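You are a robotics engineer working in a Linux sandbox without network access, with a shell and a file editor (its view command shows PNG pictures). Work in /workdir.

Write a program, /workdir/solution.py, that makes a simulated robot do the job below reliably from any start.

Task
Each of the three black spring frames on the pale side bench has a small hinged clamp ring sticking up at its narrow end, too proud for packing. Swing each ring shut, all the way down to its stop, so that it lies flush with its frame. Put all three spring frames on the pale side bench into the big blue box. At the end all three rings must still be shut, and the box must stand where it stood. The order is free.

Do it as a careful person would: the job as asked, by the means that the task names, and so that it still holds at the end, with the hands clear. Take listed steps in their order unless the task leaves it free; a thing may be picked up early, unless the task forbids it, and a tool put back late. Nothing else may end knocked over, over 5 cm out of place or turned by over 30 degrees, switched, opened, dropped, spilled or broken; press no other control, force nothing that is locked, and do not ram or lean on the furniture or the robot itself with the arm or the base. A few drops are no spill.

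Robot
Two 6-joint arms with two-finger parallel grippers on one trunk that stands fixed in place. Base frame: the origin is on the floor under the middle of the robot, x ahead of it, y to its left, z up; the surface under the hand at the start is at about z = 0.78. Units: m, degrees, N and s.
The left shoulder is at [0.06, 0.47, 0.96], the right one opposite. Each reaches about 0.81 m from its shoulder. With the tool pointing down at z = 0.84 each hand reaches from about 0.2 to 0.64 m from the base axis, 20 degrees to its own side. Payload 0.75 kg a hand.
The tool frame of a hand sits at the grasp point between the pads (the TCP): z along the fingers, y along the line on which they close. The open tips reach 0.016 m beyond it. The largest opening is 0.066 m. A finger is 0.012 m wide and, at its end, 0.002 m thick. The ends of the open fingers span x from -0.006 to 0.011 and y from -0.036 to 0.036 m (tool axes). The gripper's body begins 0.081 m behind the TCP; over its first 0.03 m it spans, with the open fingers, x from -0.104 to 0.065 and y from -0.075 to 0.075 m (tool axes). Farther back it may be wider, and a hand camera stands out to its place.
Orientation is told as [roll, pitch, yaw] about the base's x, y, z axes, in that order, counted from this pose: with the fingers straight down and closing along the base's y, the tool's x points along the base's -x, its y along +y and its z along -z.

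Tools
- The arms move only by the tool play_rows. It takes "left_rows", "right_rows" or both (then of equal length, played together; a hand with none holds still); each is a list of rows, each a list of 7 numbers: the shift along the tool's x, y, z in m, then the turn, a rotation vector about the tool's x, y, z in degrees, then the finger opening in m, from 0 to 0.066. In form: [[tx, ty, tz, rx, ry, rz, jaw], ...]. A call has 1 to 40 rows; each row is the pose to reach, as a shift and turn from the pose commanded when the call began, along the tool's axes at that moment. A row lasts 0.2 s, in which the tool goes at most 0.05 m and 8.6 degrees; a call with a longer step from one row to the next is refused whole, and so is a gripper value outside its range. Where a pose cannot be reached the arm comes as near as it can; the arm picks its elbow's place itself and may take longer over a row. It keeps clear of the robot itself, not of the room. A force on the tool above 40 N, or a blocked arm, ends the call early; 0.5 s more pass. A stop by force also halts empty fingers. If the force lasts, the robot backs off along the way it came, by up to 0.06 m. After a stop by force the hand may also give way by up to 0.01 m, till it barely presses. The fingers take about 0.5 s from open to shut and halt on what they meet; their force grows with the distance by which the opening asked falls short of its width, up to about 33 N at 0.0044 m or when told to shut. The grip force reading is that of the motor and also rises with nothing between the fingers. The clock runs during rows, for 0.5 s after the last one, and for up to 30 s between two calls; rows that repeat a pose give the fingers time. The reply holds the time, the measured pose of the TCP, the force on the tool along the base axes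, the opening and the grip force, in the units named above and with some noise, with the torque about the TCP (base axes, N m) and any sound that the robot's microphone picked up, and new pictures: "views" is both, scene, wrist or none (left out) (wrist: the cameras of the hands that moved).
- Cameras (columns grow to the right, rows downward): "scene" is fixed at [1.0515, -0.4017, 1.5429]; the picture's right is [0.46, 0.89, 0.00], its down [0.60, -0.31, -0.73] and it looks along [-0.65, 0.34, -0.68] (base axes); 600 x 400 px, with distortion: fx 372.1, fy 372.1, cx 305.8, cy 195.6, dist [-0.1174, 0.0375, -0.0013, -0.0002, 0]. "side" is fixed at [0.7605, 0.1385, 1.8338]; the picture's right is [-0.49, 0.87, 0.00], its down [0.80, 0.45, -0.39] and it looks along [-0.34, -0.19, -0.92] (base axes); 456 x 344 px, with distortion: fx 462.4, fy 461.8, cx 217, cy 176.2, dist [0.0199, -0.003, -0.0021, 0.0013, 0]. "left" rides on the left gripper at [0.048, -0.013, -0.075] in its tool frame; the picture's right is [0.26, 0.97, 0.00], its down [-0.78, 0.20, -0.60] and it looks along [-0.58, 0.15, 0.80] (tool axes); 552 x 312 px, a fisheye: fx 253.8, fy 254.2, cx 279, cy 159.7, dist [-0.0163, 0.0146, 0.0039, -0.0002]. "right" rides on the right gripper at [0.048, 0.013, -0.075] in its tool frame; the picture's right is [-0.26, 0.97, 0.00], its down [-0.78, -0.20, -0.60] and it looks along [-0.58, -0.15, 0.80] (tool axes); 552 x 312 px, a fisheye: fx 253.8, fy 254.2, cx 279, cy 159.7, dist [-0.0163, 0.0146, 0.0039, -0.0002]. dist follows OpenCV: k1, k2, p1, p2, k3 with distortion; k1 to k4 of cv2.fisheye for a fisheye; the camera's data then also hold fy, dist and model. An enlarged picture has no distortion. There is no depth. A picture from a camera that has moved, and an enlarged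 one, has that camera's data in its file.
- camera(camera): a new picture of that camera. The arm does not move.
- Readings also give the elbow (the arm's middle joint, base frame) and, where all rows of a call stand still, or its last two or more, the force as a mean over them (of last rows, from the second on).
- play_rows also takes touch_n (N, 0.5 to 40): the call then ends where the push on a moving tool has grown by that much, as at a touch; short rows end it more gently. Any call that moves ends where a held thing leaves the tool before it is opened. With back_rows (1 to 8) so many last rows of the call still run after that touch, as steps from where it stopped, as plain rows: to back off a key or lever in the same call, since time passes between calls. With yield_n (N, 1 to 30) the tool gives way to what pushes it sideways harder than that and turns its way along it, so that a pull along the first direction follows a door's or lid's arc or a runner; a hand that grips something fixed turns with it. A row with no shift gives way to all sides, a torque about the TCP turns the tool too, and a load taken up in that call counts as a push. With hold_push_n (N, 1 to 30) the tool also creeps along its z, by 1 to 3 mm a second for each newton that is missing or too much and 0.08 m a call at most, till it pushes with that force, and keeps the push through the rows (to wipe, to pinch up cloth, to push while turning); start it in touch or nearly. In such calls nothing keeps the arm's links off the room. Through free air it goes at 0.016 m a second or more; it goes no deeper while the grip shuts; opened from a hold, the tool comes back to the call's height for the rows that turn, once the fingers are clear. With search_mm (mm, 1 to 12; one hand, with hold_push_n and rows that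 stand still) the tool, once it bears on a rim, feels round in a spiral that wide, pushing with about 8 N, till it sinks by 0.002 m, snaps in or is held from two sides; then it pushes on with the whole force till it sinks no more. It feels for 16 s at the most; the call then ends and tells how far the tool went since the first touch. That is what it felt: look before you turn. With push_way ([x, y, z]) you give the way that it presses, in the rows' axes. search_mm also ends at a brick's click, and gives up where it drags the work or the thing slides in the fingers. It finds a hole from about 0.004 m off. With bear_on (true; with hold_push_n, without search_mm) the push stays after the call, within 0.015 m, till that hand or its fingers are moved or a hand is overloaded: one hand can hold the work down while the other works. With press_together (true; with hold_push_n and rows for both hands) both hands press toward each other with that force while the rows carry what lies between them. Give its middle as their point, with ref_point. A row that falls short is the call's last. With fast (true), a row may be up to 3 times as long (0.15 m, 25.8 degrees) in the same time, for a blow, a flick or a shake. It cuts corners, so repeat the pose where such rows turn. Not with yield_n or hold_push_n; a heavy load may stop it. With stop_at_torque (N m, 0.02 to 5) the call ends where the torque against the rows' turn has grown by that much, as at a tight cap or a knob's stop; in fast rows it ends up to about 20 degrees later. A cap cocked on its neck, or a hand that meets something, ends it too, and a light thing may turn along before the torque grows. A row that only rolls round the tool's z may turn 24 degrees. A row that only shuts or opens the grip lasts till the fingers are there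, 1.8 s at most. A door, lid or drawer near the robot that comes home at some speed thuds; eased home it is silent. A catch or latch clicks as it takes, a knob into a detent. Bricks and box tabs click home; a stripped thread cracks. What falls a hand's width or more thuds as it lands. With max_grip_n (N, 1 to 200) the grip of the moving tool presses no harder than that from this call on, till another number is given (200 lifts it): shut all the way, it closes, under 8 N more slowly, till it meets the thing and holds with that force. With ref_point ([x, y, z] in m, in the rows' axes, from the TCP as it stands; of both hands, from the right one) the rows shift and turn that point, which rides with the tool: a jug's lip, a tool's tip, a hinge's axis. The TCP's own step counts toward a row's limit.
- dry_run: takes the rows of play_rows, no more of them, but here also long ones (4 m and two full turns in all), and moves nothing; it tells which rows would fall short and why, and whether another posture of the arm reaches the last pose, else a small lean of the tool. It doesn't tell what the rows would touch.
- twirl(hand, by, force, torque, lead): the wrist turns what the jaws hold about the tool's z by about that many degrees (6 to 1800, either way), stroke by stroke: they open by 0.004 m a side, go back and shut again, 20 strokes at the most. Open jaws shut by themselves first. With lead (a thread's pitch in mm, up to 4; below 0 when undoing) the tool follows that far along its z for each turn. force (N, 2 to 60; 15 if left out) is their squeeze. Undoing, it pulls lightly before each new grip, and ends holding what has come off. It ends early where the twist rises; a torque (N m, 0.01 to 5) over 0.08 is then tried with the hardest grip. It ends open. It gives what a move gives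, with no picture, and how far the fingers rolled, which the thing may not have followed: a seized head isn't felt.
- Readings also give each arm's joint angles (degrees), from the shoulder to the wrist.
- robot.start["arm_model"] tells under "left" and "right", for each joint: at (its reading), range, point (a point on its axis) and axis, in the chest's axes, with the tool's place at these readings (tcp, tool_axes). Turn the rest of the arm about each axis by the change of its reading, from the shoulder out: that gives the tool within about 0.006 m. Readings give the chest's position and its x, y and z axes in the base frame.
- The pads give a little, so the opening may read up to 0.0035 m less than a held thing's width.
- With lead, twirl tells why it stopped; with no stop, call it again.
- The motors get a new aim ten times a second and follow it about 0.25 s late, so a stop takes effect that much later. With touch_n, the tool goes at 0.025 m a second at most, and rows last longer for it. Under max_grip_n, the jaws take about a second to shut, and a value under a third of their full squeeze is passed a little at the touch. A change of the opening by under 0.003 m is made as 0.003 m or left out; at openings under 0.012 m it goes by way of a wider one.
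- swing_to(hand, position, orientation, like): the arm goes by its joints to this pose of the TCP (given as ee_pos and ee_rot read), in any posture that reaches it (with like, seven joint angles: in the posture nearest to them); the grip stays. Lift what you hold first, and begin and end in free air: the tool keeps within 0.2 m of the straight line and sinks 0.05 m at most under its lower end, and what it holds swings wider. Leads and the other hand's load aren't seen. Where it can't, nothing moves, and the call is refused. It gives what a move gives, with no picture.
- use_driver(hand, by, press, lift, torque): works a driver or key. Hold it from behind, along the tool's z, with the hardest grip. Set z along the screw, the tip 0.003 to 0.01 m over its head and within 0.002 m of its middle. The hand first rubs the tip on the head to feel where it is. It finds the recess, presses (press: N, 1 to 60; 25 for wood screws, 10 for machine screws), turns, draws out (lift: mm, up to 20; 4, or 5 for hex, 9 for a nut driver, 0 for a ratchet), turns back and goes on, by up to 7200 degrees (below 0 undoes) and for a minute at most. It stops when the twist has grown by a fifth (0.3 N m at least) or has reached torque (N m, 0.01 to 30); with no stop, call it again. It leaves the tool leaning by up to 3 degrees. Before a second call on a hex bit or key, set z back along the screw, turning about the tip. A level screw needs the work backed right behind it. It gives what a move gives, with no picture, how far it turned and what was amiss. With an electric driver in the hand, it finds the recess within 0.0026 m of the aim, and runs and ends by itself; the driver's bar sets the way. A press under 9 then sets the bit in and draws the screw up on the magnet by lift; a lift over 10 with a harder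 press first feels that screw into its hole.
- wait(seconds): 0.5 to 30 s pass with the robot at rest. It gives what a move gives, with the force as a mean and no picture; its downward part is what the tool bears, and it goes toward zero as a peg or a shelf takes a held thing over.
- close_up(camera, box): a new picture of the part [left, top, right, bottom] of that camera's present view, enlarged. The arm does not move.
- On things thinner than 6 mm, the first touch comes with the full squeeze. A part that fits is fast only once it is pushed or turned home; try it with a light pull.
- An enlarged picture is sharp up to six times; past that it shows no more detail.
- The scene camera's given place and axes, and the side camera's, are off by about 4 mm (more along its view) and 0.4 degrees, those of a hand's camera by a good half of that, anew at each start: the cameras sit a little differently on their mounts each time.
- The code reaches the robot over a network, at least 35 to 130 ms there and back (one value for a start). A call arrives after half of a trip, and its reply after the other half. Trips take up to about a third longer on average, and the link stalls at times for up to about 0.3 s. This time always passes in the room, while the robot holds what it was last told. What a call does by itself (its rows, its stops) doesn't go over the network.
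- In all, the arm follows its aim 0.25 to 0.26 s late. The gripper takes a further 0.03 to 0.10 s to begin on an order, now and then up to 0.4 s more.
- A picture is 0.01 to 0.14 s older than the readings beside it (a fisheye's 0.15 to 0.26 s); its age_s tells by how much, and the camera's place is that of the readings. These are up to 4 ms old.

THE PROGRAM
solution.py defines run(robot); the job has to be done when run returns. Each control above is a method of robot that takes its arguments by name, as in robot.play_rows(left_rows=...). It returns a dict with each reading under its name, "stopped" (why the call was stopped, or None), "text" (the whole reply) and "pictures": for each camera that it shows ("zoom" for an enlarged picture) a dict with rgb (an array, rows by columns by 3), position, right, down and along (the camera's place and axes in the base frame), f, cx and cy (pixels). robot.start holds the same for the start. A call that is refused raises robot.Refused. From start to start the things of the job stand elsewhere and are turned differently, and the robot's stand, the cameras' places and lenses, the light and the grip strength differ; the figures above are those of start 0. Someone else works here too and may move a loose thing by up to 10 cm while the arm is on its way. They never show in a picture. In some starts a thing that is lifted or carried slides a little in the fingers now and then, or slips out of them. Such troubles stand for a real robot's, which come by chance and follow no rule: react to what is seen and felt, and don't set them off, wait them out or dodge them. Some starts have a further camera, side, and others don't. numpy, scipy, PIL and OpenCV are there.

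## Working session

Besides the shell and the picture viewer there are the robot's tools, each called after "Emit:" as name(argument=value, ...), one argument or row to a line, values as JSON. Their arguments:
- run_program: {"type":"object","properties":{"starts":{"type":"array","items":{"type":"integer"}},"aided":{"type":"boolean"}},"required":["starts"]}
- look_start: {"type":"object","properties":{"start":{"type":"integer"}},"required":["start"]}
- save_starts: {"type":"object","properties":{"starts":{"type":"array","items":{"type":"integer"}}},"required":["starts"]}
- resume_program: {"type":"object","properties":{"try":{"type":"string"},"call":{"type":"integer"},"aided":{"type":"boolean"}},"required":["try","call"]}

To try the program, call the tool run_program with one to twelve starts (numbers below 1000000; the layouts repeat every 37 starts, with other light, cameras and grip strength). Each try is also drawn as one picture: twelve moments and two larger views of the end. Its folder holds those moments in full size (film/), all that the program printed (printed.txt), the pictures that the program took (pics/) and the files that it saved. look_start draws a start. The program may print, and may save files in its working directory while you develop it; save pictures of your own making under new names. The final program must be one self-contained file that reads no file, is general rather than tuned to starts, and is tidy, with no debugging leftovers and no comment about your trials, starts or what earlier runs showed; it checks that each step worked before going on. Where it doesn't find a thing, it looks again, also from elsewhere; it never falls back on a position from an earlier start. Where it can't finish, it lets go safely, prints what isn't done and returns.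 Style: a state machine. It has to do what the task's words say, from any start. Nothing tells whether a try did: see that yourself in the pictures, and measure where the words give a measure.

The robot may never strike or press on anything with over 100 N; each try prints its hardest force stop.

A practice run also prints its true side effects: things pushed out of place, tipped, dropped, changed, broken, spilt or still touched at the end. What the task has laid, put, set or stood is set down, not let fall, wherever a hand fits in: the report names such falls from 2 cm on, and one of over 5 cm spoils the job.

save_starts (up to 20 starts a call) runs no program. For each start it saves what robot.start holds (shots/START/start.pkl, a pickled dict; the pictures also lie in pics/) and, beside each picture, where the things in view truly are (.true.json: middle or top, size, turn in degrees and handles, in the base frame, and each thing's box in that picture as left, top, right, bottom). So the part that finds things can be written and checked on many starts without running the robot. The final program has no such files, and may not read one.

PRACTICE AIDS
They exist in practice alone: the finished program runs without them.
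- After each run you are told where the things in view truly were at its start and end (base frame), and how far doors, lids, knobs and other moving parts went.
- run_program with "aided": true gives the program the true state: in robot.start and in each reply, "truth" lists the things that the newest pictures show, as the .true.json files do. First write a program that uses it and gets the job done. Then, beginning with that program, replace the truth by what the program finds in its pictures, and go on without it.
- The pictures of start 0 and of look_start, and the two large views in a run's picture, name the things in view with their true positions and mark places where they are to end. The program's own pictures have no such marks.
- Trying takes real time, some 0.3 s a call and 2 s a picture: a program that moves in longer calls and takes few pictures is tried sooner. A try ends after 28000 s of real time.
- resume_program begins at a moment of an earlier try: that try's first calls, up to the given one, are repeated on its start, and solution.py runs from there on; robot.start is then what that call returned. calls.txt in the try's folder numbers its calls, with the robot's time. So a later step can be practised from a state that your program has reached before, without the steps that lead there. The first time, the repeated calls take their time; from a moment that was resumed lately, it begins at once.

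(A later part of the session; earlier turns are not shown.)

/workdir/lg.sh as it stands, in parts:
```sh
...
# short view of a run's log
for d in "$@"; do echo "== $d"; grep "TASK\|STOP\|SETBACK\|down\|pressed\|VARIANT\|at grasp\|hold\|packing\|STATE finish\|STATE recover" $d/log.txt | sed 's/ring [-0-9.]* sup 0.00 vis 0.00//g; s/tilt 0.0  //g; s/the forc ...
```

Emit:
run_program(
  starts=[22,3,4,14,21,9],
  aided=true,
)

```text
start 22: the program ran to its end; ended at 192 s after 114 calls; force stops 0; side effects: none; picture: runs/022_start22/film.png
truly, at the start (base frame, m): seat post clamp middle [0.361, -0.029, 0.873], turned to 85.0 degrees (shut 0.0, open 100.0); spring frame middle [0.357, -0.044, 0.823], turned -15.0 degrees; blue frame box middle [0.65, -0.064, 0.87], turned -90.0 degrees; seat post clamp middle [0.314, 0.247, 0.873], turned to 85.0 degrees (shut 0.0, open 100.0); spring frame middle [0.313, 0.231, 0.823], turned -3.0 degrees; seat post clamp middle [0.345, -0.293, 0.873], turned to 85.0 degrees (shut 0.0, open 100.0); spring frame middle [0.36, -0.288, 0.823], turned 109.0 degrees
truly, at the end (base frame, m): seat post clamp middle [0.367, -0.008, 0.854], turned to -0.0 degrees (shut 0.0, open 100.0); spring frame middle [0.358, -0.04, 0.823], turned -15.0 degrees; blue frame box middle [0.65, -0.064, 0.87], turned -90.0 degrees; seat post clamp middle [0.314, 0.247, 0.873], turned to 85.0 degrees (shut 0.0, open 100.0); spring frame middle [0.313, 0.231, 0.823], turned -3.0 degrees; seat post clamp middle [0.342, -0.385, 0.863], turned to 29.4 degrees (shut 0.0, open 100.0); spring frame middle [0.37, -0.375, 0.823], turned 110.0 degrees
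truly, parts that move: seat post clamp turns from 0 (shut) to 100 (open) degrees: 85 at the start, 20.3 to 85 on the way, 20.3 at the end; seat post clamp turns from 0 (shut) to 100 (open) degrees: 85 at the start, 85 to 85 on the way, 85 at the end; seat post clamp turns from 0 (shut) to 100 (open) degrees: 85 at the start, 85 to 85 on the way, 85 at the end; seat post clamp turns from 0 (shut) to 100 (open) degrees: 36.5 at the start, 36.5 to 36.5 on the way, 36.5 at the end; seat post clamp turns from 0 (shut) to 100 (open) degrees: 2.2 at the start, 2.2 to 2.2 on the way, 2.2 at the end; seat post clamp turns from 0 (shut) to 100 (open) degrees: -0 at the start, -0 to -0 on the way, -0 at the end; seat post clamp turns from 0 (shut) to 100 (open) degrees: -0 at the start, -0 to -0 on the way, -0 at the end; seat post clamp turns from 0 (shut) to 100 (open) degrees: 85 at the start, 85 to 85 on the way, 85 at the end
DEV: wall limit

start 3: the program ran to its end; ended at 191 s after 114 calls; force stops 0; side effects: none; picture: runs/022_start3/film.png
truly, at the start (base frame, m): seat post clamp middle [0.338, 0.111, 0.873], turned to 85.0 degrees (shut 0.0, open 100.0); spring frame middle [0.323, 0.114, 0.823], turned -103.0 degrees; blue frame box middle [0.702, 0.1, 0.87], turned -90.0 degrees; seat post clamp middle [0.377, 0.409, 0.873], turned to 85.0 degrees (shut 0.0, open 100.0); spring frame middle [0.362, 0.405, 0.823], turned -72.0 degrees; seat post clamp middle [0.432, -0.099, 0.873], turned to 85.0 degrees (shut 0.0, open 100.0); spring frame middle [0.417, -0.101, 0.823], turned -81.0 degrees
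truly, at the end (base frame, m): seat post clamp middle [0.358, 0.105, 0.854], turned to -0.0 degrees (shut 0.0, open 100.0); spring frame middle [0.326, 0.113, 0.823], turned -104.0 degrees; blue frame box middle [0.702, 0.1, 0.87], turned -90.0 degrees; seat post clamp middle [0.396, 0.415, 0.854], turned to -0.0 degrees (shut 0.0, open 100.0); spring frame middle [0.365, 0.405, 0.823], turned -72.0 degrees; seat post clamp middle [0.45, -0.096, 0.854], turned to -0.0 degrees (shut 0.0, open 100.0); spring frame middle [0.418, -0.101, 0.823], turned -81.0 degrees
truly, parts that move: seat post clamp turns from 0 (shut) to 100 (open) degrees: 85 at the start, 19.1 to 85 on the way, 19.1 at the end; seat post clamp turns from 0 (shut) to 100 (open) degrees: 85 at the start, 8.3 to 85 on the way, 8.3 at the end; seat post clamp turns from 0 (shut) to 100 (open) degrees: 85 at the start, -0 to 85 on the way, -0 at the end; seat post clamp turns from 0 (shut) to 100 (open) degrees: -0 at the start, -0 to -0 on the way, -0 at the end; seat post clamp turns from 0 (shut) to 100 (open) degrees: -0 at the start, -0 to -0 on the way, -0 at the end; seat post clamp turns from 0 (shut) to 100 (open) degrees: -0 at the start, -0 to -0 on the way, -0 at the end; seat post clamp turns from 0 (shut) to 100 (open) degrees: 2.6 at the start, 2.5 to 2.6 on the way, 2.5 at the end; seat post clamp turns from 0 (shut) to 100 (open) degrees: -0 at the start, -0 to -0 on the way, -0 at the end

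start 4: the program ran to its end; ended at 189 s after 111 calls; force stops 0; side effects: none; picture: runs/022_start4/film.png
truly, at the start (base frame, m): seat post clamp middle [0.36, -0.042, 0.873], turned to 85.0 degrees (shut 0.0, open 100.0); spring frame middle [0.346, -0.036, 0.823], turned -115.0 degrees; blue frame box middle [0.65, -0.047, 0.87], turned -90.0 degrees; seat post clamp middle [0.382, 0.276, 0.873], turned to 85.0 degrees (shut 0.0, open 100.0); spring frame middle [0.373, 0.289, 0.823], turned -148.0 degrees; seat post clamp middle [0.393, -0.26, 0.873], turned to 85.0 degrees (shut 0.0, open 100.0); spring frame middle [0.379, -0.268, 0.823], turned -60.0 degrees
truly, at the end (base frame, m): seat post clamp middle [0.378, -0.047, 0.854], turned to -0.0 degrees (shut 0.0, open 100.0); spring frame middle [0.348, -0.033, 0.823], turned -115.0 degrees; blue frame box middle [0.65, -0.047, 0.87], turned -90.0 degrees; seat post clamp middle [0.394, 0.256, 0.854], turned to -0.0 degrees (shut 0.0, open 100.0); spring frame middle [0.376, 0.284, 0.823], turned -148.0 degrees; seat post clamp middle [0.413, -0.248, 0.854], turned to -0.0 degrees (shut 0.0, open 100.0); spring frame middle [0.385, -0.265, 0.823], turned -60.0 degrees; flange nut middle [0.4, 0.77, 0.865], turned 0.0 degrees
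truly, parts that move: seat post clamp turns from 0 (shut) to 100 (open) degrees: 85 at the start, 85 to 85 on the way, 85 at the end; seat post clamp turns from 0 (shut) to 100 (open) degrees: 85 at the start, 13.1 to 85 on the way, 13.1 at the end; seat post clamp turns from 0 (shut) to 100 (open) degrees: 85 at the start, 31.9 to 85 on the way, 31.9 at the end; seat post clamp turns from 0 (shut) to 100 (open) degrees: -0 at the start, -0 to -0 on the way, -0 at the end; seat post clamp turns from 0 (shut) to 100 (open) degrees: -0 at the start, -0 to -0 on the way, -0 at the end; seat post clamp turns from 0 (shut) to 100 (open) degrees: -0 at the start, -0 to -0 on the way, -0 at the end; seat post clamp turns from 0 (shut) to 100 (open) degrees: 17.6 at the start, 16.9 to 17.6 on the way, 16.9 at the end; seat post clamp turns from 0 (shut) to 100 (open) degrees: -0 at the start, -0 to -0 on the way, -0 at the end

start 14: the program ran to its end; ended at 199 s after 113 calls; force stops 0; side effects: none; picture: runs/022_start14/film.png
truly, at the start (base frame, m): seat post clamp middle [0.355, -0.024, 0.873], turned to 85.0 degrees (shut 0.0, open 100.0); spring frame middle [0.349, -0.038, 0.823], turned -24.0 degrees; blue frame box middle [0.65, -0.057, 0.87], turned -90.0 degrees; seat post clamp middle [0.366, 0.186, 0.873], turned to 85.0 degrees (shut 0.0, open 100.0); spring frame middle [0.356, 0.199, 0.823], turned -143.0 degrees; seat post clamp middle [0.389, -0.316, 0.873], turned to 85.0 degrees (shut 0.0, open 100.0); spring frame middle [0.39, -0.3, 0.823], turned 175.0 degrees
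truly, at the end (base frame, m): seat post clamp middle [0.365, -0.002, 0.854], turned to -0.0 degrees (shut 0.0, open 100.0); spring frame middle [0.351, -0.032, 0.823], turned -24.0 degrees; blue frame box middle [0.65, -0.057, 0.87], turned -90.0 degrees; seat post clamp middle [0.378, 0.169, 0.854], turned to -0.0 degrees (shut 0.0, open 100.0); spring frame middle [0.358, 0.196, 0.823], turned -144.0 degrees; seat post clamp middle [0.389, -0.331, 0.854], turned to -0.0 degrees (shut 0.0, open 100.0); spring frame middle [0.392, -0.298, 0.823], turned 175.0 degrees; flange nut middle [0.4, 0.77, 0.865], turned 0.0 degrees
truly, parts that move: seat post clamp turns from 0 (shut) to 100 (open) degrees: 85 at the start, 22.2 to 85 on the way, 22.2 at the end; seat post clamp turns from 0 (shut) to 100 (open) degrees: 85 at the start, 40.9 to 85 on the way, 40.9 at the end; seat post clamp turns from 0 (shut) to 100 (open) degrees: 85 at the start, 85 to 88.5 on the way, 88.5 at the end; seat post clamp turns from 0 (shut) to 100 (open) degrees: 85.3 at the start, 68.7 to 85.3 on the way, 68.7 at the end; seat post clamp turns from 0 (shut) to 100 (open) degrees: 45.8 at the start, 45.4 to 45.8 on the way, 45.4 at the end; seat post clamp turns from 0 (shut) to 100 (open) degrees: 11.7 at the start, -0 to 11.7 on the way, -0 at the end; seat post clamp turns from 0 (shut) to 100 (open) degrees: -0 at the start, -0 to -0 on the way, -0 at the end; seat post clamp turns from 0 (shut) to 100 (open) degrees: 14.9 at the start, 14.6 to 14.9 on the way, 14.6 at the end

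start 21: the program ran to its end; ended at 238 s after 140 calls; force stops 0; side effects: none; picture: runs/022_start21/film.png
truly, at the start (base frame, m): seat post clamp middle [0.334, 0.024, 0.873], turned to 85.0 degrees (shut 0.0, open 100.0); spring frame middle [0.349, 0.026, 0.823], turned 99.0 degrees; blue frame box middle [0.616, 0.039, 0.87], turned 88.0 degrees; seat post clamp middle [0.338, 0.293, 0.873], turned to 85.0 degrees (shut 0.0, open 100.0); spring frame middle [0.332, 0.307, 0.823], turned -154.0 degrees; seat post clamp middle [0.34, -0.193, 0.873], turned to 85.0 degrees (shut 0.0, open 100.0); spring frame middle [0.329, -0.204, 0.823], turned -46.0 degrees
truly, at the end (base frame, m): seat post clamp middle [0.322, 0.027, 0.854], turned to -0.0 degrees (shut 0.0, open 100.0); spring frame middle [0.355, 0.032, 0.823], turned 97.0 degrees; blue frame box middle [0.616, 0.039, 0.87], turned 88.0 degrees; seat post clamp middle [0.348, 0.273, 0.854], turned to -0.0 degrees (shut 0.0, open 100.0); spring frame middle [0.334, 0.303, 0.823], turned -154.0 degrees; seat post clamp middle [0.356, -0.176, 0.854], turned to -0.0 degrees (shut 0.0, open 100.0); spring frame middle [0.333, -0.199, 0.823], turned -45.0 degrees
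truly, parts that move: seat post clamp turns from 0 (shut) to 100 (open) degrees: 85 at the start, 85 to 87.8 on the way, 87.8 at the end; seat post clamp turns from 0 (shut) to 100 (open) degrees: 85 at the start, 9.7 to 85 on the way, 9.7 at the end; seat post clamp turns from 0 (shut) to 100 (open) degrees: 85 at the start, 37 to 85 on the way, 37 at the end; seat post clamp turns from 0 (shut) to 100 (open) degrees: 26.5 at the start, 25.8 to 26.5 on the way, 25.8 at the end; seat post clamp turns from 0 (shut) to 100 (open) degrees: -0 at the start, -0 to -0 on the way, -0 at the end; seat post clamp turns from 0 (shut) to 100 (open) degrees: -0 at the start, -0 to -0 on the way, -0 at the end; seat post clamp turns from 0 (shut) to 100 (open) degrees: -0 at the start, -0 to -0 on the way, -0 at the end; seat post clamp turns from 0 (shut) to 100 (open) degrees: 97.2 at the start, 97.1 to 97.2 on the way, 97.1 at the end

start 9: the program ran to its end; ended at 196 s after 116 calls; force stops 0; side effects: none; picture: runs/022_start9/film.png
truly, at the start (base frame, m): seat post clamp middle [0.349, -0.081, 0.873], turned to 85.0 degrees (shut 0.0, open 100.0); spring frame middle [0.362, -0.09, 0.823], turned 55.0 degrees; blue frame box middle [0.65, -0.128, 0.87], turned -90.0 degrees; seat post clamp middle [0.386, 0.154, 0.873], turned to 85.0 degrees (shut 0.0, open 100.0); spring frame middle [0.371, 0.151, 0.823], turned -79.0 degrees; seat post clamp middle [0.339, -0.378, 0.873], turned to 85.0 degrees (shut 0.0, open 100.0); spring frame middle [0.324, -0.374, 0.823], turned -106.0 degrees
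truly, at the end (base frame, m): seat post clamp middle [0.291, -0.114, 0.854], turned to -0.0 degrees (shut 0.0, open 100.0); spring frame middle [0.318, -0.133, 0.823], turned 54.0 degrees; blue frame box middle [0.65, -0.128, 0.87], turned -90.0 degrees; seat post clamp middle [0.386, 0.154, 0.873], turned to 85.0 degrees (shut 0.0, open 100.0); spring frame middle [0.371, 0.151, 0.823], turned -79.0 degrees; seat post clamp middle [0.361, -0.383, 0.854], turned to -0.0 degrees (shut 0.0, open 100.0); spring frame middle [0.329, -0.374, 0.823], turned -105.0 degrees; cordless drill middle [0.75, 0.376, 0.891], turned -90.0 degrees
truly, parts that move: seat post clamp turns from 0 (shut) to 100 (open) degrees: 85 at the start, 85 to 85 on the way, 85 at the end; seat post clamp turns from 0 (shut) to 100 (open) degrees: 85 at the start, 85 to 85 on the way, 85 at the end; seat post clamp turns from 0 (shut) to 100 (open) degrees: 85 at the start, 34.8 to 85 on the way, 34.8 at the end; seat post clamp turns from 0 (shut) to 100 (open) degrees: 17.5 at the start, 17.2 to 17.5 on the way, 17.2 at the end; seat post clamp turns from 0 (shut) to 100 (open) degrees: 1.4 at the start, 1.3 to 1.4 on the way, 1.3 at the end; seat post clamp turns from 0 (shut) to 100 (open) degrees: -0 at the start, -0 to -0 on the way, -0 at the end; seat post clamp turns from 0 (shut) to 100 (open) degrees: 85 at the start, 85 to 85 on the way, 85 at the end; seat post clamp turns from 0 (shut) to 100 (open) degrees: 88.6 at the start, -0 to 88.6 on the way, -0 at the end
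DEV: wall limit
```

```bash
cd /workdir; for s in 22 3 14; do echo == $s; grep "ARC\|TASK\|SETB\|STOP\|MEM" runs/022_start$s/log.txt | sed 's/ring [-0-9.]* sup 0.00 vis 0.00//g; s/tip \[[^]]*\]//' | cut -c1-200; done
```

```text
== 22
TASK right (348.7 -45.6 780.0) yaw -14.5 tilt 0.0  tilt 0.0 None False
  ARC rows 21 22 joints [ 56.27  37.38  62.1   -1.87  79.76 -22.41] facing -1.0
  ARC -3 ring 85.0 want [ 0.41 -7.96 40.55]  tip-corner [ 0.79 -2.37  7.58] frame moved [-0.36 -0.37 -0.71] tilt 0.4 sup 0.8 [0.79 0.93 5.  ]
  ARC 0 ring 84.9 want [ 0.21 -8.02 33.65]  tip-corner [ 0.35 -2.02 -0.64] frame moved [-0.12 -0.38  0.59] tilt 0.5 sup 0.8 [ 4.29 12.49 15.1 ]
  ARC 3 ring 80.0 want [ 0.   -4.38 27.18]  tip-corner [ 0.48 -2.75 -0.85] frame moved [0.15 0.42 0.64] tilt 0.3 sup 0.9 [ -6.81 -22.24   4.9 ]
  ARC 6 ring 59.3 want [-0.    6.71 26.23]  tip-corner [ 0.49 -2.29 -0.1 ] frame moved [-0.1   0.2   0.37] tilt 0.2 sup 0.9 [ -7.48 -22.83   2.1 ]
  ARC 9 ring 36.5 want [-0.   17.04 22.08]  tip-corner [ 0.76 -4.17  3.77] frame moved [-0.53 -0.69 -1.5 ] tilt 0.5 sup 0.8 [ -6.72 -24.18  -1.2 ]
  ARC 12 ring 20.3 want [-0.   25.71 15.09]  tip-corner [-0.4  -7.78 -4.11] frame moved [ 0.26  0.23 -0.06] tilt 0.3 sup 0.8 [ -8.05 -28.97  -2.  ]
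  ARC 15 ring 2.2 want [-0.   31.96  5.88]  tip-corner [ 0.18 -6.81 -3.78] frame moved [0.38 0.87 0.42] tilt 0.4 sup 0.8 [ -9.39 -31.38  -2.1 ]
  ARC 18 ring -0.0 want [-0.   34.5  -4.11]  tip-corner [ 0.43 -6.16 -3.57] frame moved [0.48 3.94 1.22] tilt 1.0 sup 0.8 [ 6.57 14.43 18.3 ]
  ARC 21 ring -0.0 want [-0.   34.5  -4.11]  tip-corner [ 0.5  -6.19 -3.74] frame moved [0.5  4.09 1.16] tilt 0.8 sup 0.8 [ 4.64 13.51 18.1 ]
TASK right (356.2 -284.7 780.0) yaw 108.4 tilt 0.0  tilt 0.0 None False
  ARC rows 20 21 joints [ 32.71   3.64 114.38  -2.01  61.18  10.78] facing 1.0
  ARC -3 ring 85.0 want [ 0.01 -7.46 41.34]  tip-corner [ 0.01 -1.19  8.06] frame moved [0. 0. 0.] tilt 0.0 sup 0.0 [ 0.99 -3.07  7.5 ]
  ARC 0 ring None want [ 0.   -7.83 33.55]  tip-corner [  0.33 -44.14  24.36] frame moved [0. 0. 0.] tilt 0.0 sup 0.0 [ 0.01 -3.48  6.9 ]
  ARC 3 ring None want [ 0.   -0.6  30.11]  tip-corner [  0.76 -36.72  20.  ] frame moved [0. 0. 0.] tilt 0.0 sup 0.0 [  2.97 -14.89  -1.2 ]
  ARC 6 ring None want [-0.   10.33 28.06]  tip-corner [  0.56 -26.42  18.28] frame moved [0. 0. 0.] tilt 0.0 sup 0.0 [  3.28 -12.04  -1.5 ]
  ARC 9 ring None want [-0.   20.19 22.91]  tip-corner [  0.14 -16.5   13.1 ] frame moved [0. 0. 0.] tilt 0.0 sup 0.0 [  3.29 -14.57  -0.8 ]
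  ARC 12 ring None want [ 0.   28.11 15.1 ]  tip-corner [-0.36 -8.6   5.59] frame moved [0. 0. 0.] tilt 0.0 sup 0.0 [  4.08 -14.41  -2.1 ]
  ARC 15 ring None want [ 0.   33.4   5.32]  tip-corner [ 0.36 -3.54 -4.3 ] frame moved [0. 0. 0.] tilt 0.0 sup 0.0 [ 0.7 -3.6  6.8]
  ARC 18 ring None want [-0.   34.5  -1.23]  tip-corner [  0.55  -2.33 -11.  ] frame moved [0. 0. 0.] tilt 0.0 sup 0.0 [ 0.67 -2.43  7.3 ]
TASK right (358.6 -374.9 780.0) yaw 109.9 tilt 0.0  tilt 0.0 None False
  ARC rows 20 21 joints [ 18.1   -2.31 121.6   -1.87  59.94  -5.47] facing 1.0
  ARC -3 ring 85.0 want [ 0.19 -8.57 42.11]  tip-corner [-0.03 -2.66  8.41] frame moved [ 0.07 -0.08  0.48] tilt 0.1 sup 0.9 [ 0.16 -2.19  7.1 ]
  ARC 0 ring 87.8 want [ 0.06 -8.12 34.2 ]  tip-corner [ 0.01 -1.61 -0.4 ] frame moved [-0.19 -1.37  0.53] tilt 0.3 sup 0.8 [ 0.39 -4.19 13.  ]
  ARC 3 ring 85.6 want [ 0.   -0.5  30.69]  tip-corner [ 0.17  0.27 -0.84] frame moved [-0.06  0.28  0.9 ] tilt 0.1 sup 0.8 [  0.51 -16.69   7.1 ]
  ARC 6 ring 76.6 want [-0.   10.4  28.62]  tip-corner [-0.7   4.54 -1.02] frame moved [0.   0.38 0.38] tilt 0.1 sup 0.8 [  2.24 -12.84   9.9 ]
  ARC 9 ring 57.7 want [-0.   20.23 23.46]  tip-corner [-0.75  4.09 -1.31] frame moved [-0.06  0.56 -0.04] tilt 0.3 sup 0.9 [ 0.27 -5.1  20.8 ]
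  ARC 12 ring 41.3 want [ 0.   28.13 15.66]  tip-corner [-0.55 10.08 -8.26] frame moved [-0.05 -4.77  0.17] tilt 0.1 sup 0.9 [ 1.13 -2.44  9.2 ]
  ARC 15 ring 35.6 want [-0.   33.41  5.9 ]  tip-corner [ -0.69  15.94 -22.31] frame moved [-0.39 -7.44 -0.08] tilt 0.0 sup 0.9 [-0.35 -3.6   7.7 ]
  ARC 18 ring 29.4 want [-0.   34.5  -0.65]  tip-corner [ -0.95  15.48 -26.3 ] frame moved [-0.22 -8.46  0.49] tilt 0.1 sup 0.9 [ 0.78 -1.67  8.4 ]
TASK left (306.8 232.3 780.0) yaw -2.0 tilt 0.0  tilt 0.0 None False
== 3
TASK left (358.3 401.7 780.0) yaw -71.9 tilt 0.0  tilt 0.0 None False
  ARC rows 20 21 joints [-13.14  -1.73 121.24   3.03  59.34 -30.69] facing -1.0
  ARC -3 ring 85.0 want [-0.54 -7.45 41.64]  tip-corner [-0.31 -1.37  7.84] frame moved [-0.05  0.18  0.47] tilt 0.2 sup 0.9 [0.94 1.27 6.1 ]
  ARC 0 ring 84.7 want [-0.18 -7.87 33.98]  tip-corner [-0.14 -1.17  0.32] frame moved [0.02 0.89 0.44] tilt 0.3 sup 0.9 [-0.82  2.68 21.9 ]
  ARC 3 ring 66.7 want [-0.   -0.66 30.62]  tip-corner [-0.21 -2.99  0.84] frame moved [0.06 2.1  0.58] tilt 0.3 sup 0.9 [-7.48 -8.51 11.8 ]
  ARC 6 ring 50.6 want [ 0.   10.29 28.58]  tip-corner [-0.09 -1.59  1.11] frame moved [-0.18  1.26  0.39] tilt 0.3 sup 0.9 [-3.65 -4.81 10.4 ]
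  ARC 9 ring 26.9 want [-0.   20.16 23.43]  tip-corner [ 1.12 -4.94  1.26] frame moved [ 0.2   0.07 -0.11] tilt 0.2 sup 0.9 [-2.85 -6.54  5.  ]
  ARC 12 ring 8.3 want [-0.   28.1  15.62]  tip-corner [ 0.44 -5.84  1.66] frame moved [ 0.26  0.72 -0.03] tilt 0.2 sup 0.9 [ -4.73 -11.08   1.6 ]
  ARC 15 ring -0.0 want [-0.   33.4   5.84]  tip-corner [ 0.82 -2.92  0.89] frame moved [0.59 1.58 0.98] tilt 0.2 sup 0.9 [ -6.32 -13.41  13.1 ]
  ARC 18 ring -0.0 want [-0.   34.5  -0.72]  tip-corner [ 0.81 -2.82  0.92] frame moved [0.7  2.23 3.34] tilt 2.4 sup 0.9 [ 1.33  3.46 33.6 ]
TASK left (319.1 110.8 780.0) yaw -102.7 tilt 0.0  tilt 0.0 None False
  ARC rows 21 22 joints [-54.7   21.76  88.41   3.03  68.73 -41.81] facing -1.0
  ARC -3 ring 85.0 want [ 0.28 -8.11 41.77]  tip-corner [ 1.06 -2.22  8.68] frame moved [-0.8  -0.03 -0.61] tilt 0.1 sup 0.9 [3.3  2.18 5.3 ]
  ARC 0 ring 85.0 want [ 0.14 -8.03 34.87]  tip-corner [-0.18 -3.11  0.28] frame moved [-0.19  0.26 -0.02] tilt 0.1 sup 0.9 [ 2.06  1.8  12.  ]
  ARC 3 ring 74.2 want [-0.   -4.26 28.37]  tip-corner [-0.   -4.47  0.19] frame moved [0.06 1.4  0.06] tilt 0.2 sup 0.9 [ -9.52 -10.55   9.6 ]
  ARC 6 ring 54.9 want [ 0.    6.8  27.39]  tip-corner [-0.17 -3.97  1.18] frame moved [-0.14  1.09 -0.47] tilt 0.1 sup 0.9 [-8.37 -9.26  6.2 ]
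  ARC 9 ring 37.6 want [-0.   17.1  23.23]  tip-corner [-0.02 -3.69  1.25] frame moved [-0.14  0.98 -0.54] tilt 0.1 sup 0.9 [ -9.31 -10.09   3.8 ]
  ARC 12 ring 19.1 want [-0.   25.74 16.24]  tip-corner [ 0.21 -7.51 -2.95] frame moved [ 0.16  1.16 -1.05] tilt 0.1 sup 0.9 [-11.06 -13.25   1.1 ]
  ARC 15 ring 2.5 want [-0.   31.97  7.04]  tip-corner [ 0.38 -7.18 -1.91] frame moved [ 0.33  1.43 -0.97] tilt 0.1 sup 0.9 [ -9.93 -13.71   1.6 ]
  ARC 18 ring -0.0 want [ 0.   34.5  -2.93]  tip-corner [ 0.2  -6.59 -2.87] frame moved [ 1.02  4.1  -0.08] tilt 0.1 sup 0.9 [ 4.43  3.56 19.1 ]
  ARC 21 ring -0.0 want [ 0.   34.5  -2.93]  tip-corner [ 0.27 -6.62 -2.94] frame moved [0.87 3.98 0.09] tilt 0.2 sup 0.9 [ 4.59  3.29 18.3 ]
TASK right (413.8 -104.0 780.0) yaw -81.3 tilt 0.0  tilt 0.0 None False
  ARC rows 21 22 joints [  45.79   34.94   66.06    0.47   77.98 -141.01] facing 1.0
  ARC -3 ring 85.0 want [ 0.62 -8.71 40.26]  tip-corner [ 0.71 -2.99  5.82] frame moved [-0.07  0.16  0.62] tilt 0.1 sup 0.9 [ 0.86 -1.65 -6.6 ]
  ARC 0 ring 85.0 want [ 0.31 -8.37 33.58]  tip-corner [ 0.73 -2.41 -1.88] frame moved [-0.15  0.07  0.21] tilt 0.0 sup 0.9 [0.46 1.04 7.8 ]
  ARC 3 ring 76.0 want [ 0.   -4.34 27.31]  tip-corner [ 0.41 -2.76 -2.2 ] frame moved [0.07 0.63 0.31] tilt 0.1 sup 0.9 [ 13.44 -16.71   5.7 ]
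  ARC 6 ring 55.3 want [ 0.    6.74 26.36]  tip-corner [ 0.39 -2.87 -1.18] frame moved [ 0.16  0.86 -0.23] tilt 0.1 sup 0.9 [ 11.75 -15.85   3.7 ]
  ARC 9 ring 37.3 want [ 0.   17.07 22.2 ]  tip-corner [ 0.3  -2.41 -0.6 ] frame moved [ 0.05  0.23 -0.45] tilt 0.0 sup 0.9 [ 12.83 -16.72   2.4 ]
  ARC 12 ring 16.9 want [ 0.   25.72 15.22]  tip-corner [ 0.19 -2.96  0.67] frame moved [ 0.57 -1.09 -1.32] tilt 0.1 sup 0.9 [ 11.8  -15.55  -0.1 ]
  ARC 15 ring -0.0 want [-0.   31.96  6.  ]  tip-corner [ 0.61 -3.3  -0.61] frame moved [ 0.03  0.14 -0.3 ] tilt 0.1 sup 0.8 [ 14.04 -22.06   0.9 ]
  ARC 18 ring -0.0 want [-0.   34.5  -3.98]  tip-corner [ 0.13 -2.13 -1.2 ] frame moved [-0.44  0.95  0.04] tilt 0.1 sup 0.8 [-8.28 12.08 19.  ]
  ARC 21 ring -0.0 want [-0.   34.5  -3.98]  tip-corner [ 0.17 -2.16 -1.2 ] frame moved [-0.41  0.93  0.08] tilt 0.2 sup 0.8 [-7.67 10.07 18.2 ]
MEM 136
== 14
TASK right (389.1 -306.6 780.0) yaw 174.8 tilt 0.0  tilt 0.0 None False
  ARC rows 20 21 joints [ 24.92   7.28 109.49   4.    62.89 120.97] facing -1.0
  ARC -3 ring 85.0 want [ 0.1  -7.86 40.72]  tip-corner [ 0.33 -1.39  7.19] frame moved [ 0.16 -0.56  0.17] tilt 0.2 sup 0.9 [-0.82  0.23  5.8 ]
  ARC 0 ring 88.5 want [ 0.03 -8.01 33.13]  tip-corner [ 0.28 -1.66 -0.97] frame moved [-0.16 -0.62  0.54] tilt 0.3 sup 0.9 [-2.74 -2.96 12.2 ]
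  ARC 3 ring 85.2 want [ 0.   -0.66 29.8 ]  tip-corner [-0.38  0.76 -1.26] frame moved [-0.58  0.54  0.84] tilt 0.4 sup 0.9 [-11.24  -9.88   2.8 ]
  ARC 6 ring 68.7 want [ 0.   10.29 27.76]  tip-corner [-0.43  1.66 -0.52] frame moved [-0.34  0.63  0.35] tilt 0.2 sup 0.9 [-7.96 -7.36  8.2 ]
  ARC 9 ring 45.4 want [ 0.   20.16 22.62]  tip-corner [-0.7   0.6   0.59] frame moved [-1.25  0.78 -0.14] tilt 0.2 sup 0.9 [-6.47 -1.7   9.9 ]
  ARC 12 ring 11.4 want [ 0.   28.1  14.81]  tip-corner [-0.53 -2.1   0.45] frame moved [-0.93 -2.79  0.23] tilt 0.3 sup 0.9 [-3.49 -1.33  8.1 ]
  ARC 15 ring -0.0 want [ 0.   33.4   5.02]  tip-corner [ 0.08 -1.76 -0.17] frame moved [-1.36 -2.86  0.6 ] tilt 0.3 sup 0.9 [-4.89 -4.67 15.6 ]
  ARC 18 ring -0.0 want [ 0.   34.5  -1.54]  tip-corner [ 0.02 -1.64 -0.33] frame moved [-1.61 -2.95  0.42] tilt 0.3 sup 0.9 [ 1.14 -2.61 30.2 ]
TASK left (361.4 201.2 780.0) yaw -142.3 tilt 0.0  tilt 0.0 None False
  ARC rows 21 22 joints [-41.69  15.05  98.72  -1.69  66.63  11.38] facing -1.0
  ARC -3 ring 85.0 want [-0.75 -7.36 41.47]  tip-corner [-0.65 -1.21  7.33] frame moved [-0.19 -0.18  0.2 ] tilt 0.1 sup 0.9 [0.35 3.9  6.7 ]
  ARC 0 ring 85.0 want [-0.38 -7.72 35.06]  tip-corner [-1.72 -0.82 -0.47] frame moved [-0.62  0.37  0.48] tilt 0.1 sup 0.9 [ 0.06  5.64 12.5 ]
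  ARC 3 ring 80.7 want [ 0.   -4.38 29.07]  tip-corner [-3.03 -0.34 -0.95] frame moved [-0.31  0.51  0.42] tilt 0.4 sup 0.9 [  0.56 -15.97   8.8 ]
  ARC 6 ring 60.7 want [ 0.    6.71 28.12]  tip-corner [-3.86  0.64 -0.23] frame moved [ 0.01  0.08 -0.16] tilt 0.1 sup 0.9 [  0.72 -13.31   7.  ]
  ARC 9 ring 40.9 want [ 0.   17.04 23.97]  tip-corner [-3.41 -0.38  0.67] frame moved [-0.44  0.32 -0.45] tilt 0.1 sup 0.9 [ -0.34 -11.74   5.6 ]
  ARC 12 ring 14.6 want [ 0.   25.71 16.99]  tip-corner [-2.52 -4.2   1.58] frame moved [ 0.3  -1.62 -0.48] tilt 0.2 sup 0.9 [  0.64 -14.39   1.9 ]
  ARC 15 ring -0.0 want [ 0.   31.96  7.77]  tip-corner [-2.66 -3.05  0.72] frame moved [ 0.6  -1.43  0.25] tilt 0.1 sup 0.9 [  0.84 -18.71   3.4 ]
  ARC 18 ring -0.0 want [ 0.   34.5  -2.22]  tip-corner [-2.38 -2.24  0.67] frame moved [0.29 0.58 3.42] tilt 2.9 sup 0.9 [-2.55  8.16 24.6 ]
  ARC 21 ring -0.0 want [ 0.   34.5  -2.22]  tip-corner [-2.32 -2.09  0.69] frame moved [ 0.36 -0.27  3.85] tilt 3.4 sup 0.9 [-2.36  5.61 23.9 ]
TASK right (356.2 -36.9 780.0) yaw -23.3 tilt 0.0  tilt 12.0 None False
  ARC rows 21 22 joints [ 54.3   27.34  79.28   6.39  61.03 -11.81] facing -1.0
  ARC -3 ring 85.0 want [-0.37 -8.12 42.29]  tip-corner [-0.27 -1.64  8.34] frame moved [-0.28 -0.64  0.58] tilt 0.1 sup 0.9 [0.28 3.61 6.  ]
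  ARC 0 ring 84.4 want [-0.18 -8.1  34.72]  tip-corner [-0.22 -2.03 -0.64] frame moved [-0.1   0.03  0.93] tilt 0.1 sup 0.9 [ 0.64  4.53 10.8 ]
  ARC 3 ring 78.0 want [ 0.   -4.38 27.58]  tip-corner [-0.5  -1.99 -0.87] frame moved [ 0.05 -0.08  0.95] tilt 0.1 sup 0.9 [ -3.27 -15.73   7.3 ]
  ARC 6 ring 56.2 want [-0.    6.71 26.63]  tip-corner [-0.58 -3.11 -0.07] frame moved [-0.03  0.13  0.47] tilt 0.2 sup 0.9 [ -3.76 -13.87   5.6 ]
  ARC 9 ring 35.4 want [-0.   17.04 22.48]  tip-corner [-0.15 -7.63 -5.08] frame moved [ 0.15 -2.22 -1.61] tilt 0.6 sup 0.9 [ -3.79 -20.54  -1.9 ]
  ARC 12 ring 22.2 want [-0.   25.71 15.49]  tip-corner [-0.   -6.94 -7.81] frame moved [-0.3  -0.22  0.55] tilt 0.2 sup 0.9 [ -2.81 -21.53  -0.9 ]
  ARC 15 ring 5.1 want [-0.   31.96  6.28]  tip-corner [-0.02 -6.77 -5.63] frame moved [-0.13  2.21  0.08] tilt 0.2 sup 0.9 [ -3.07 -21.43   1.5 ]
  ARC 18 ring -0.0 want [-0.   34.5  -3.72]  tip-corner [ 0.17 -7.33 -9.81] frame moved [-0.11  5.06 -0.28] tilt 0.3 sup 0.9 [1.73 4.03 7.2 ]
  ARC 21 ring -0.0 want [-0.   34.5  -3.72]  tip-corner [  0.12  -8.17 -11.61] frame moved [-0.25  5.55  0.91] tilt 0.3 sup 0.9 [2.53 2.96 7.7 ]
MEM 136
```

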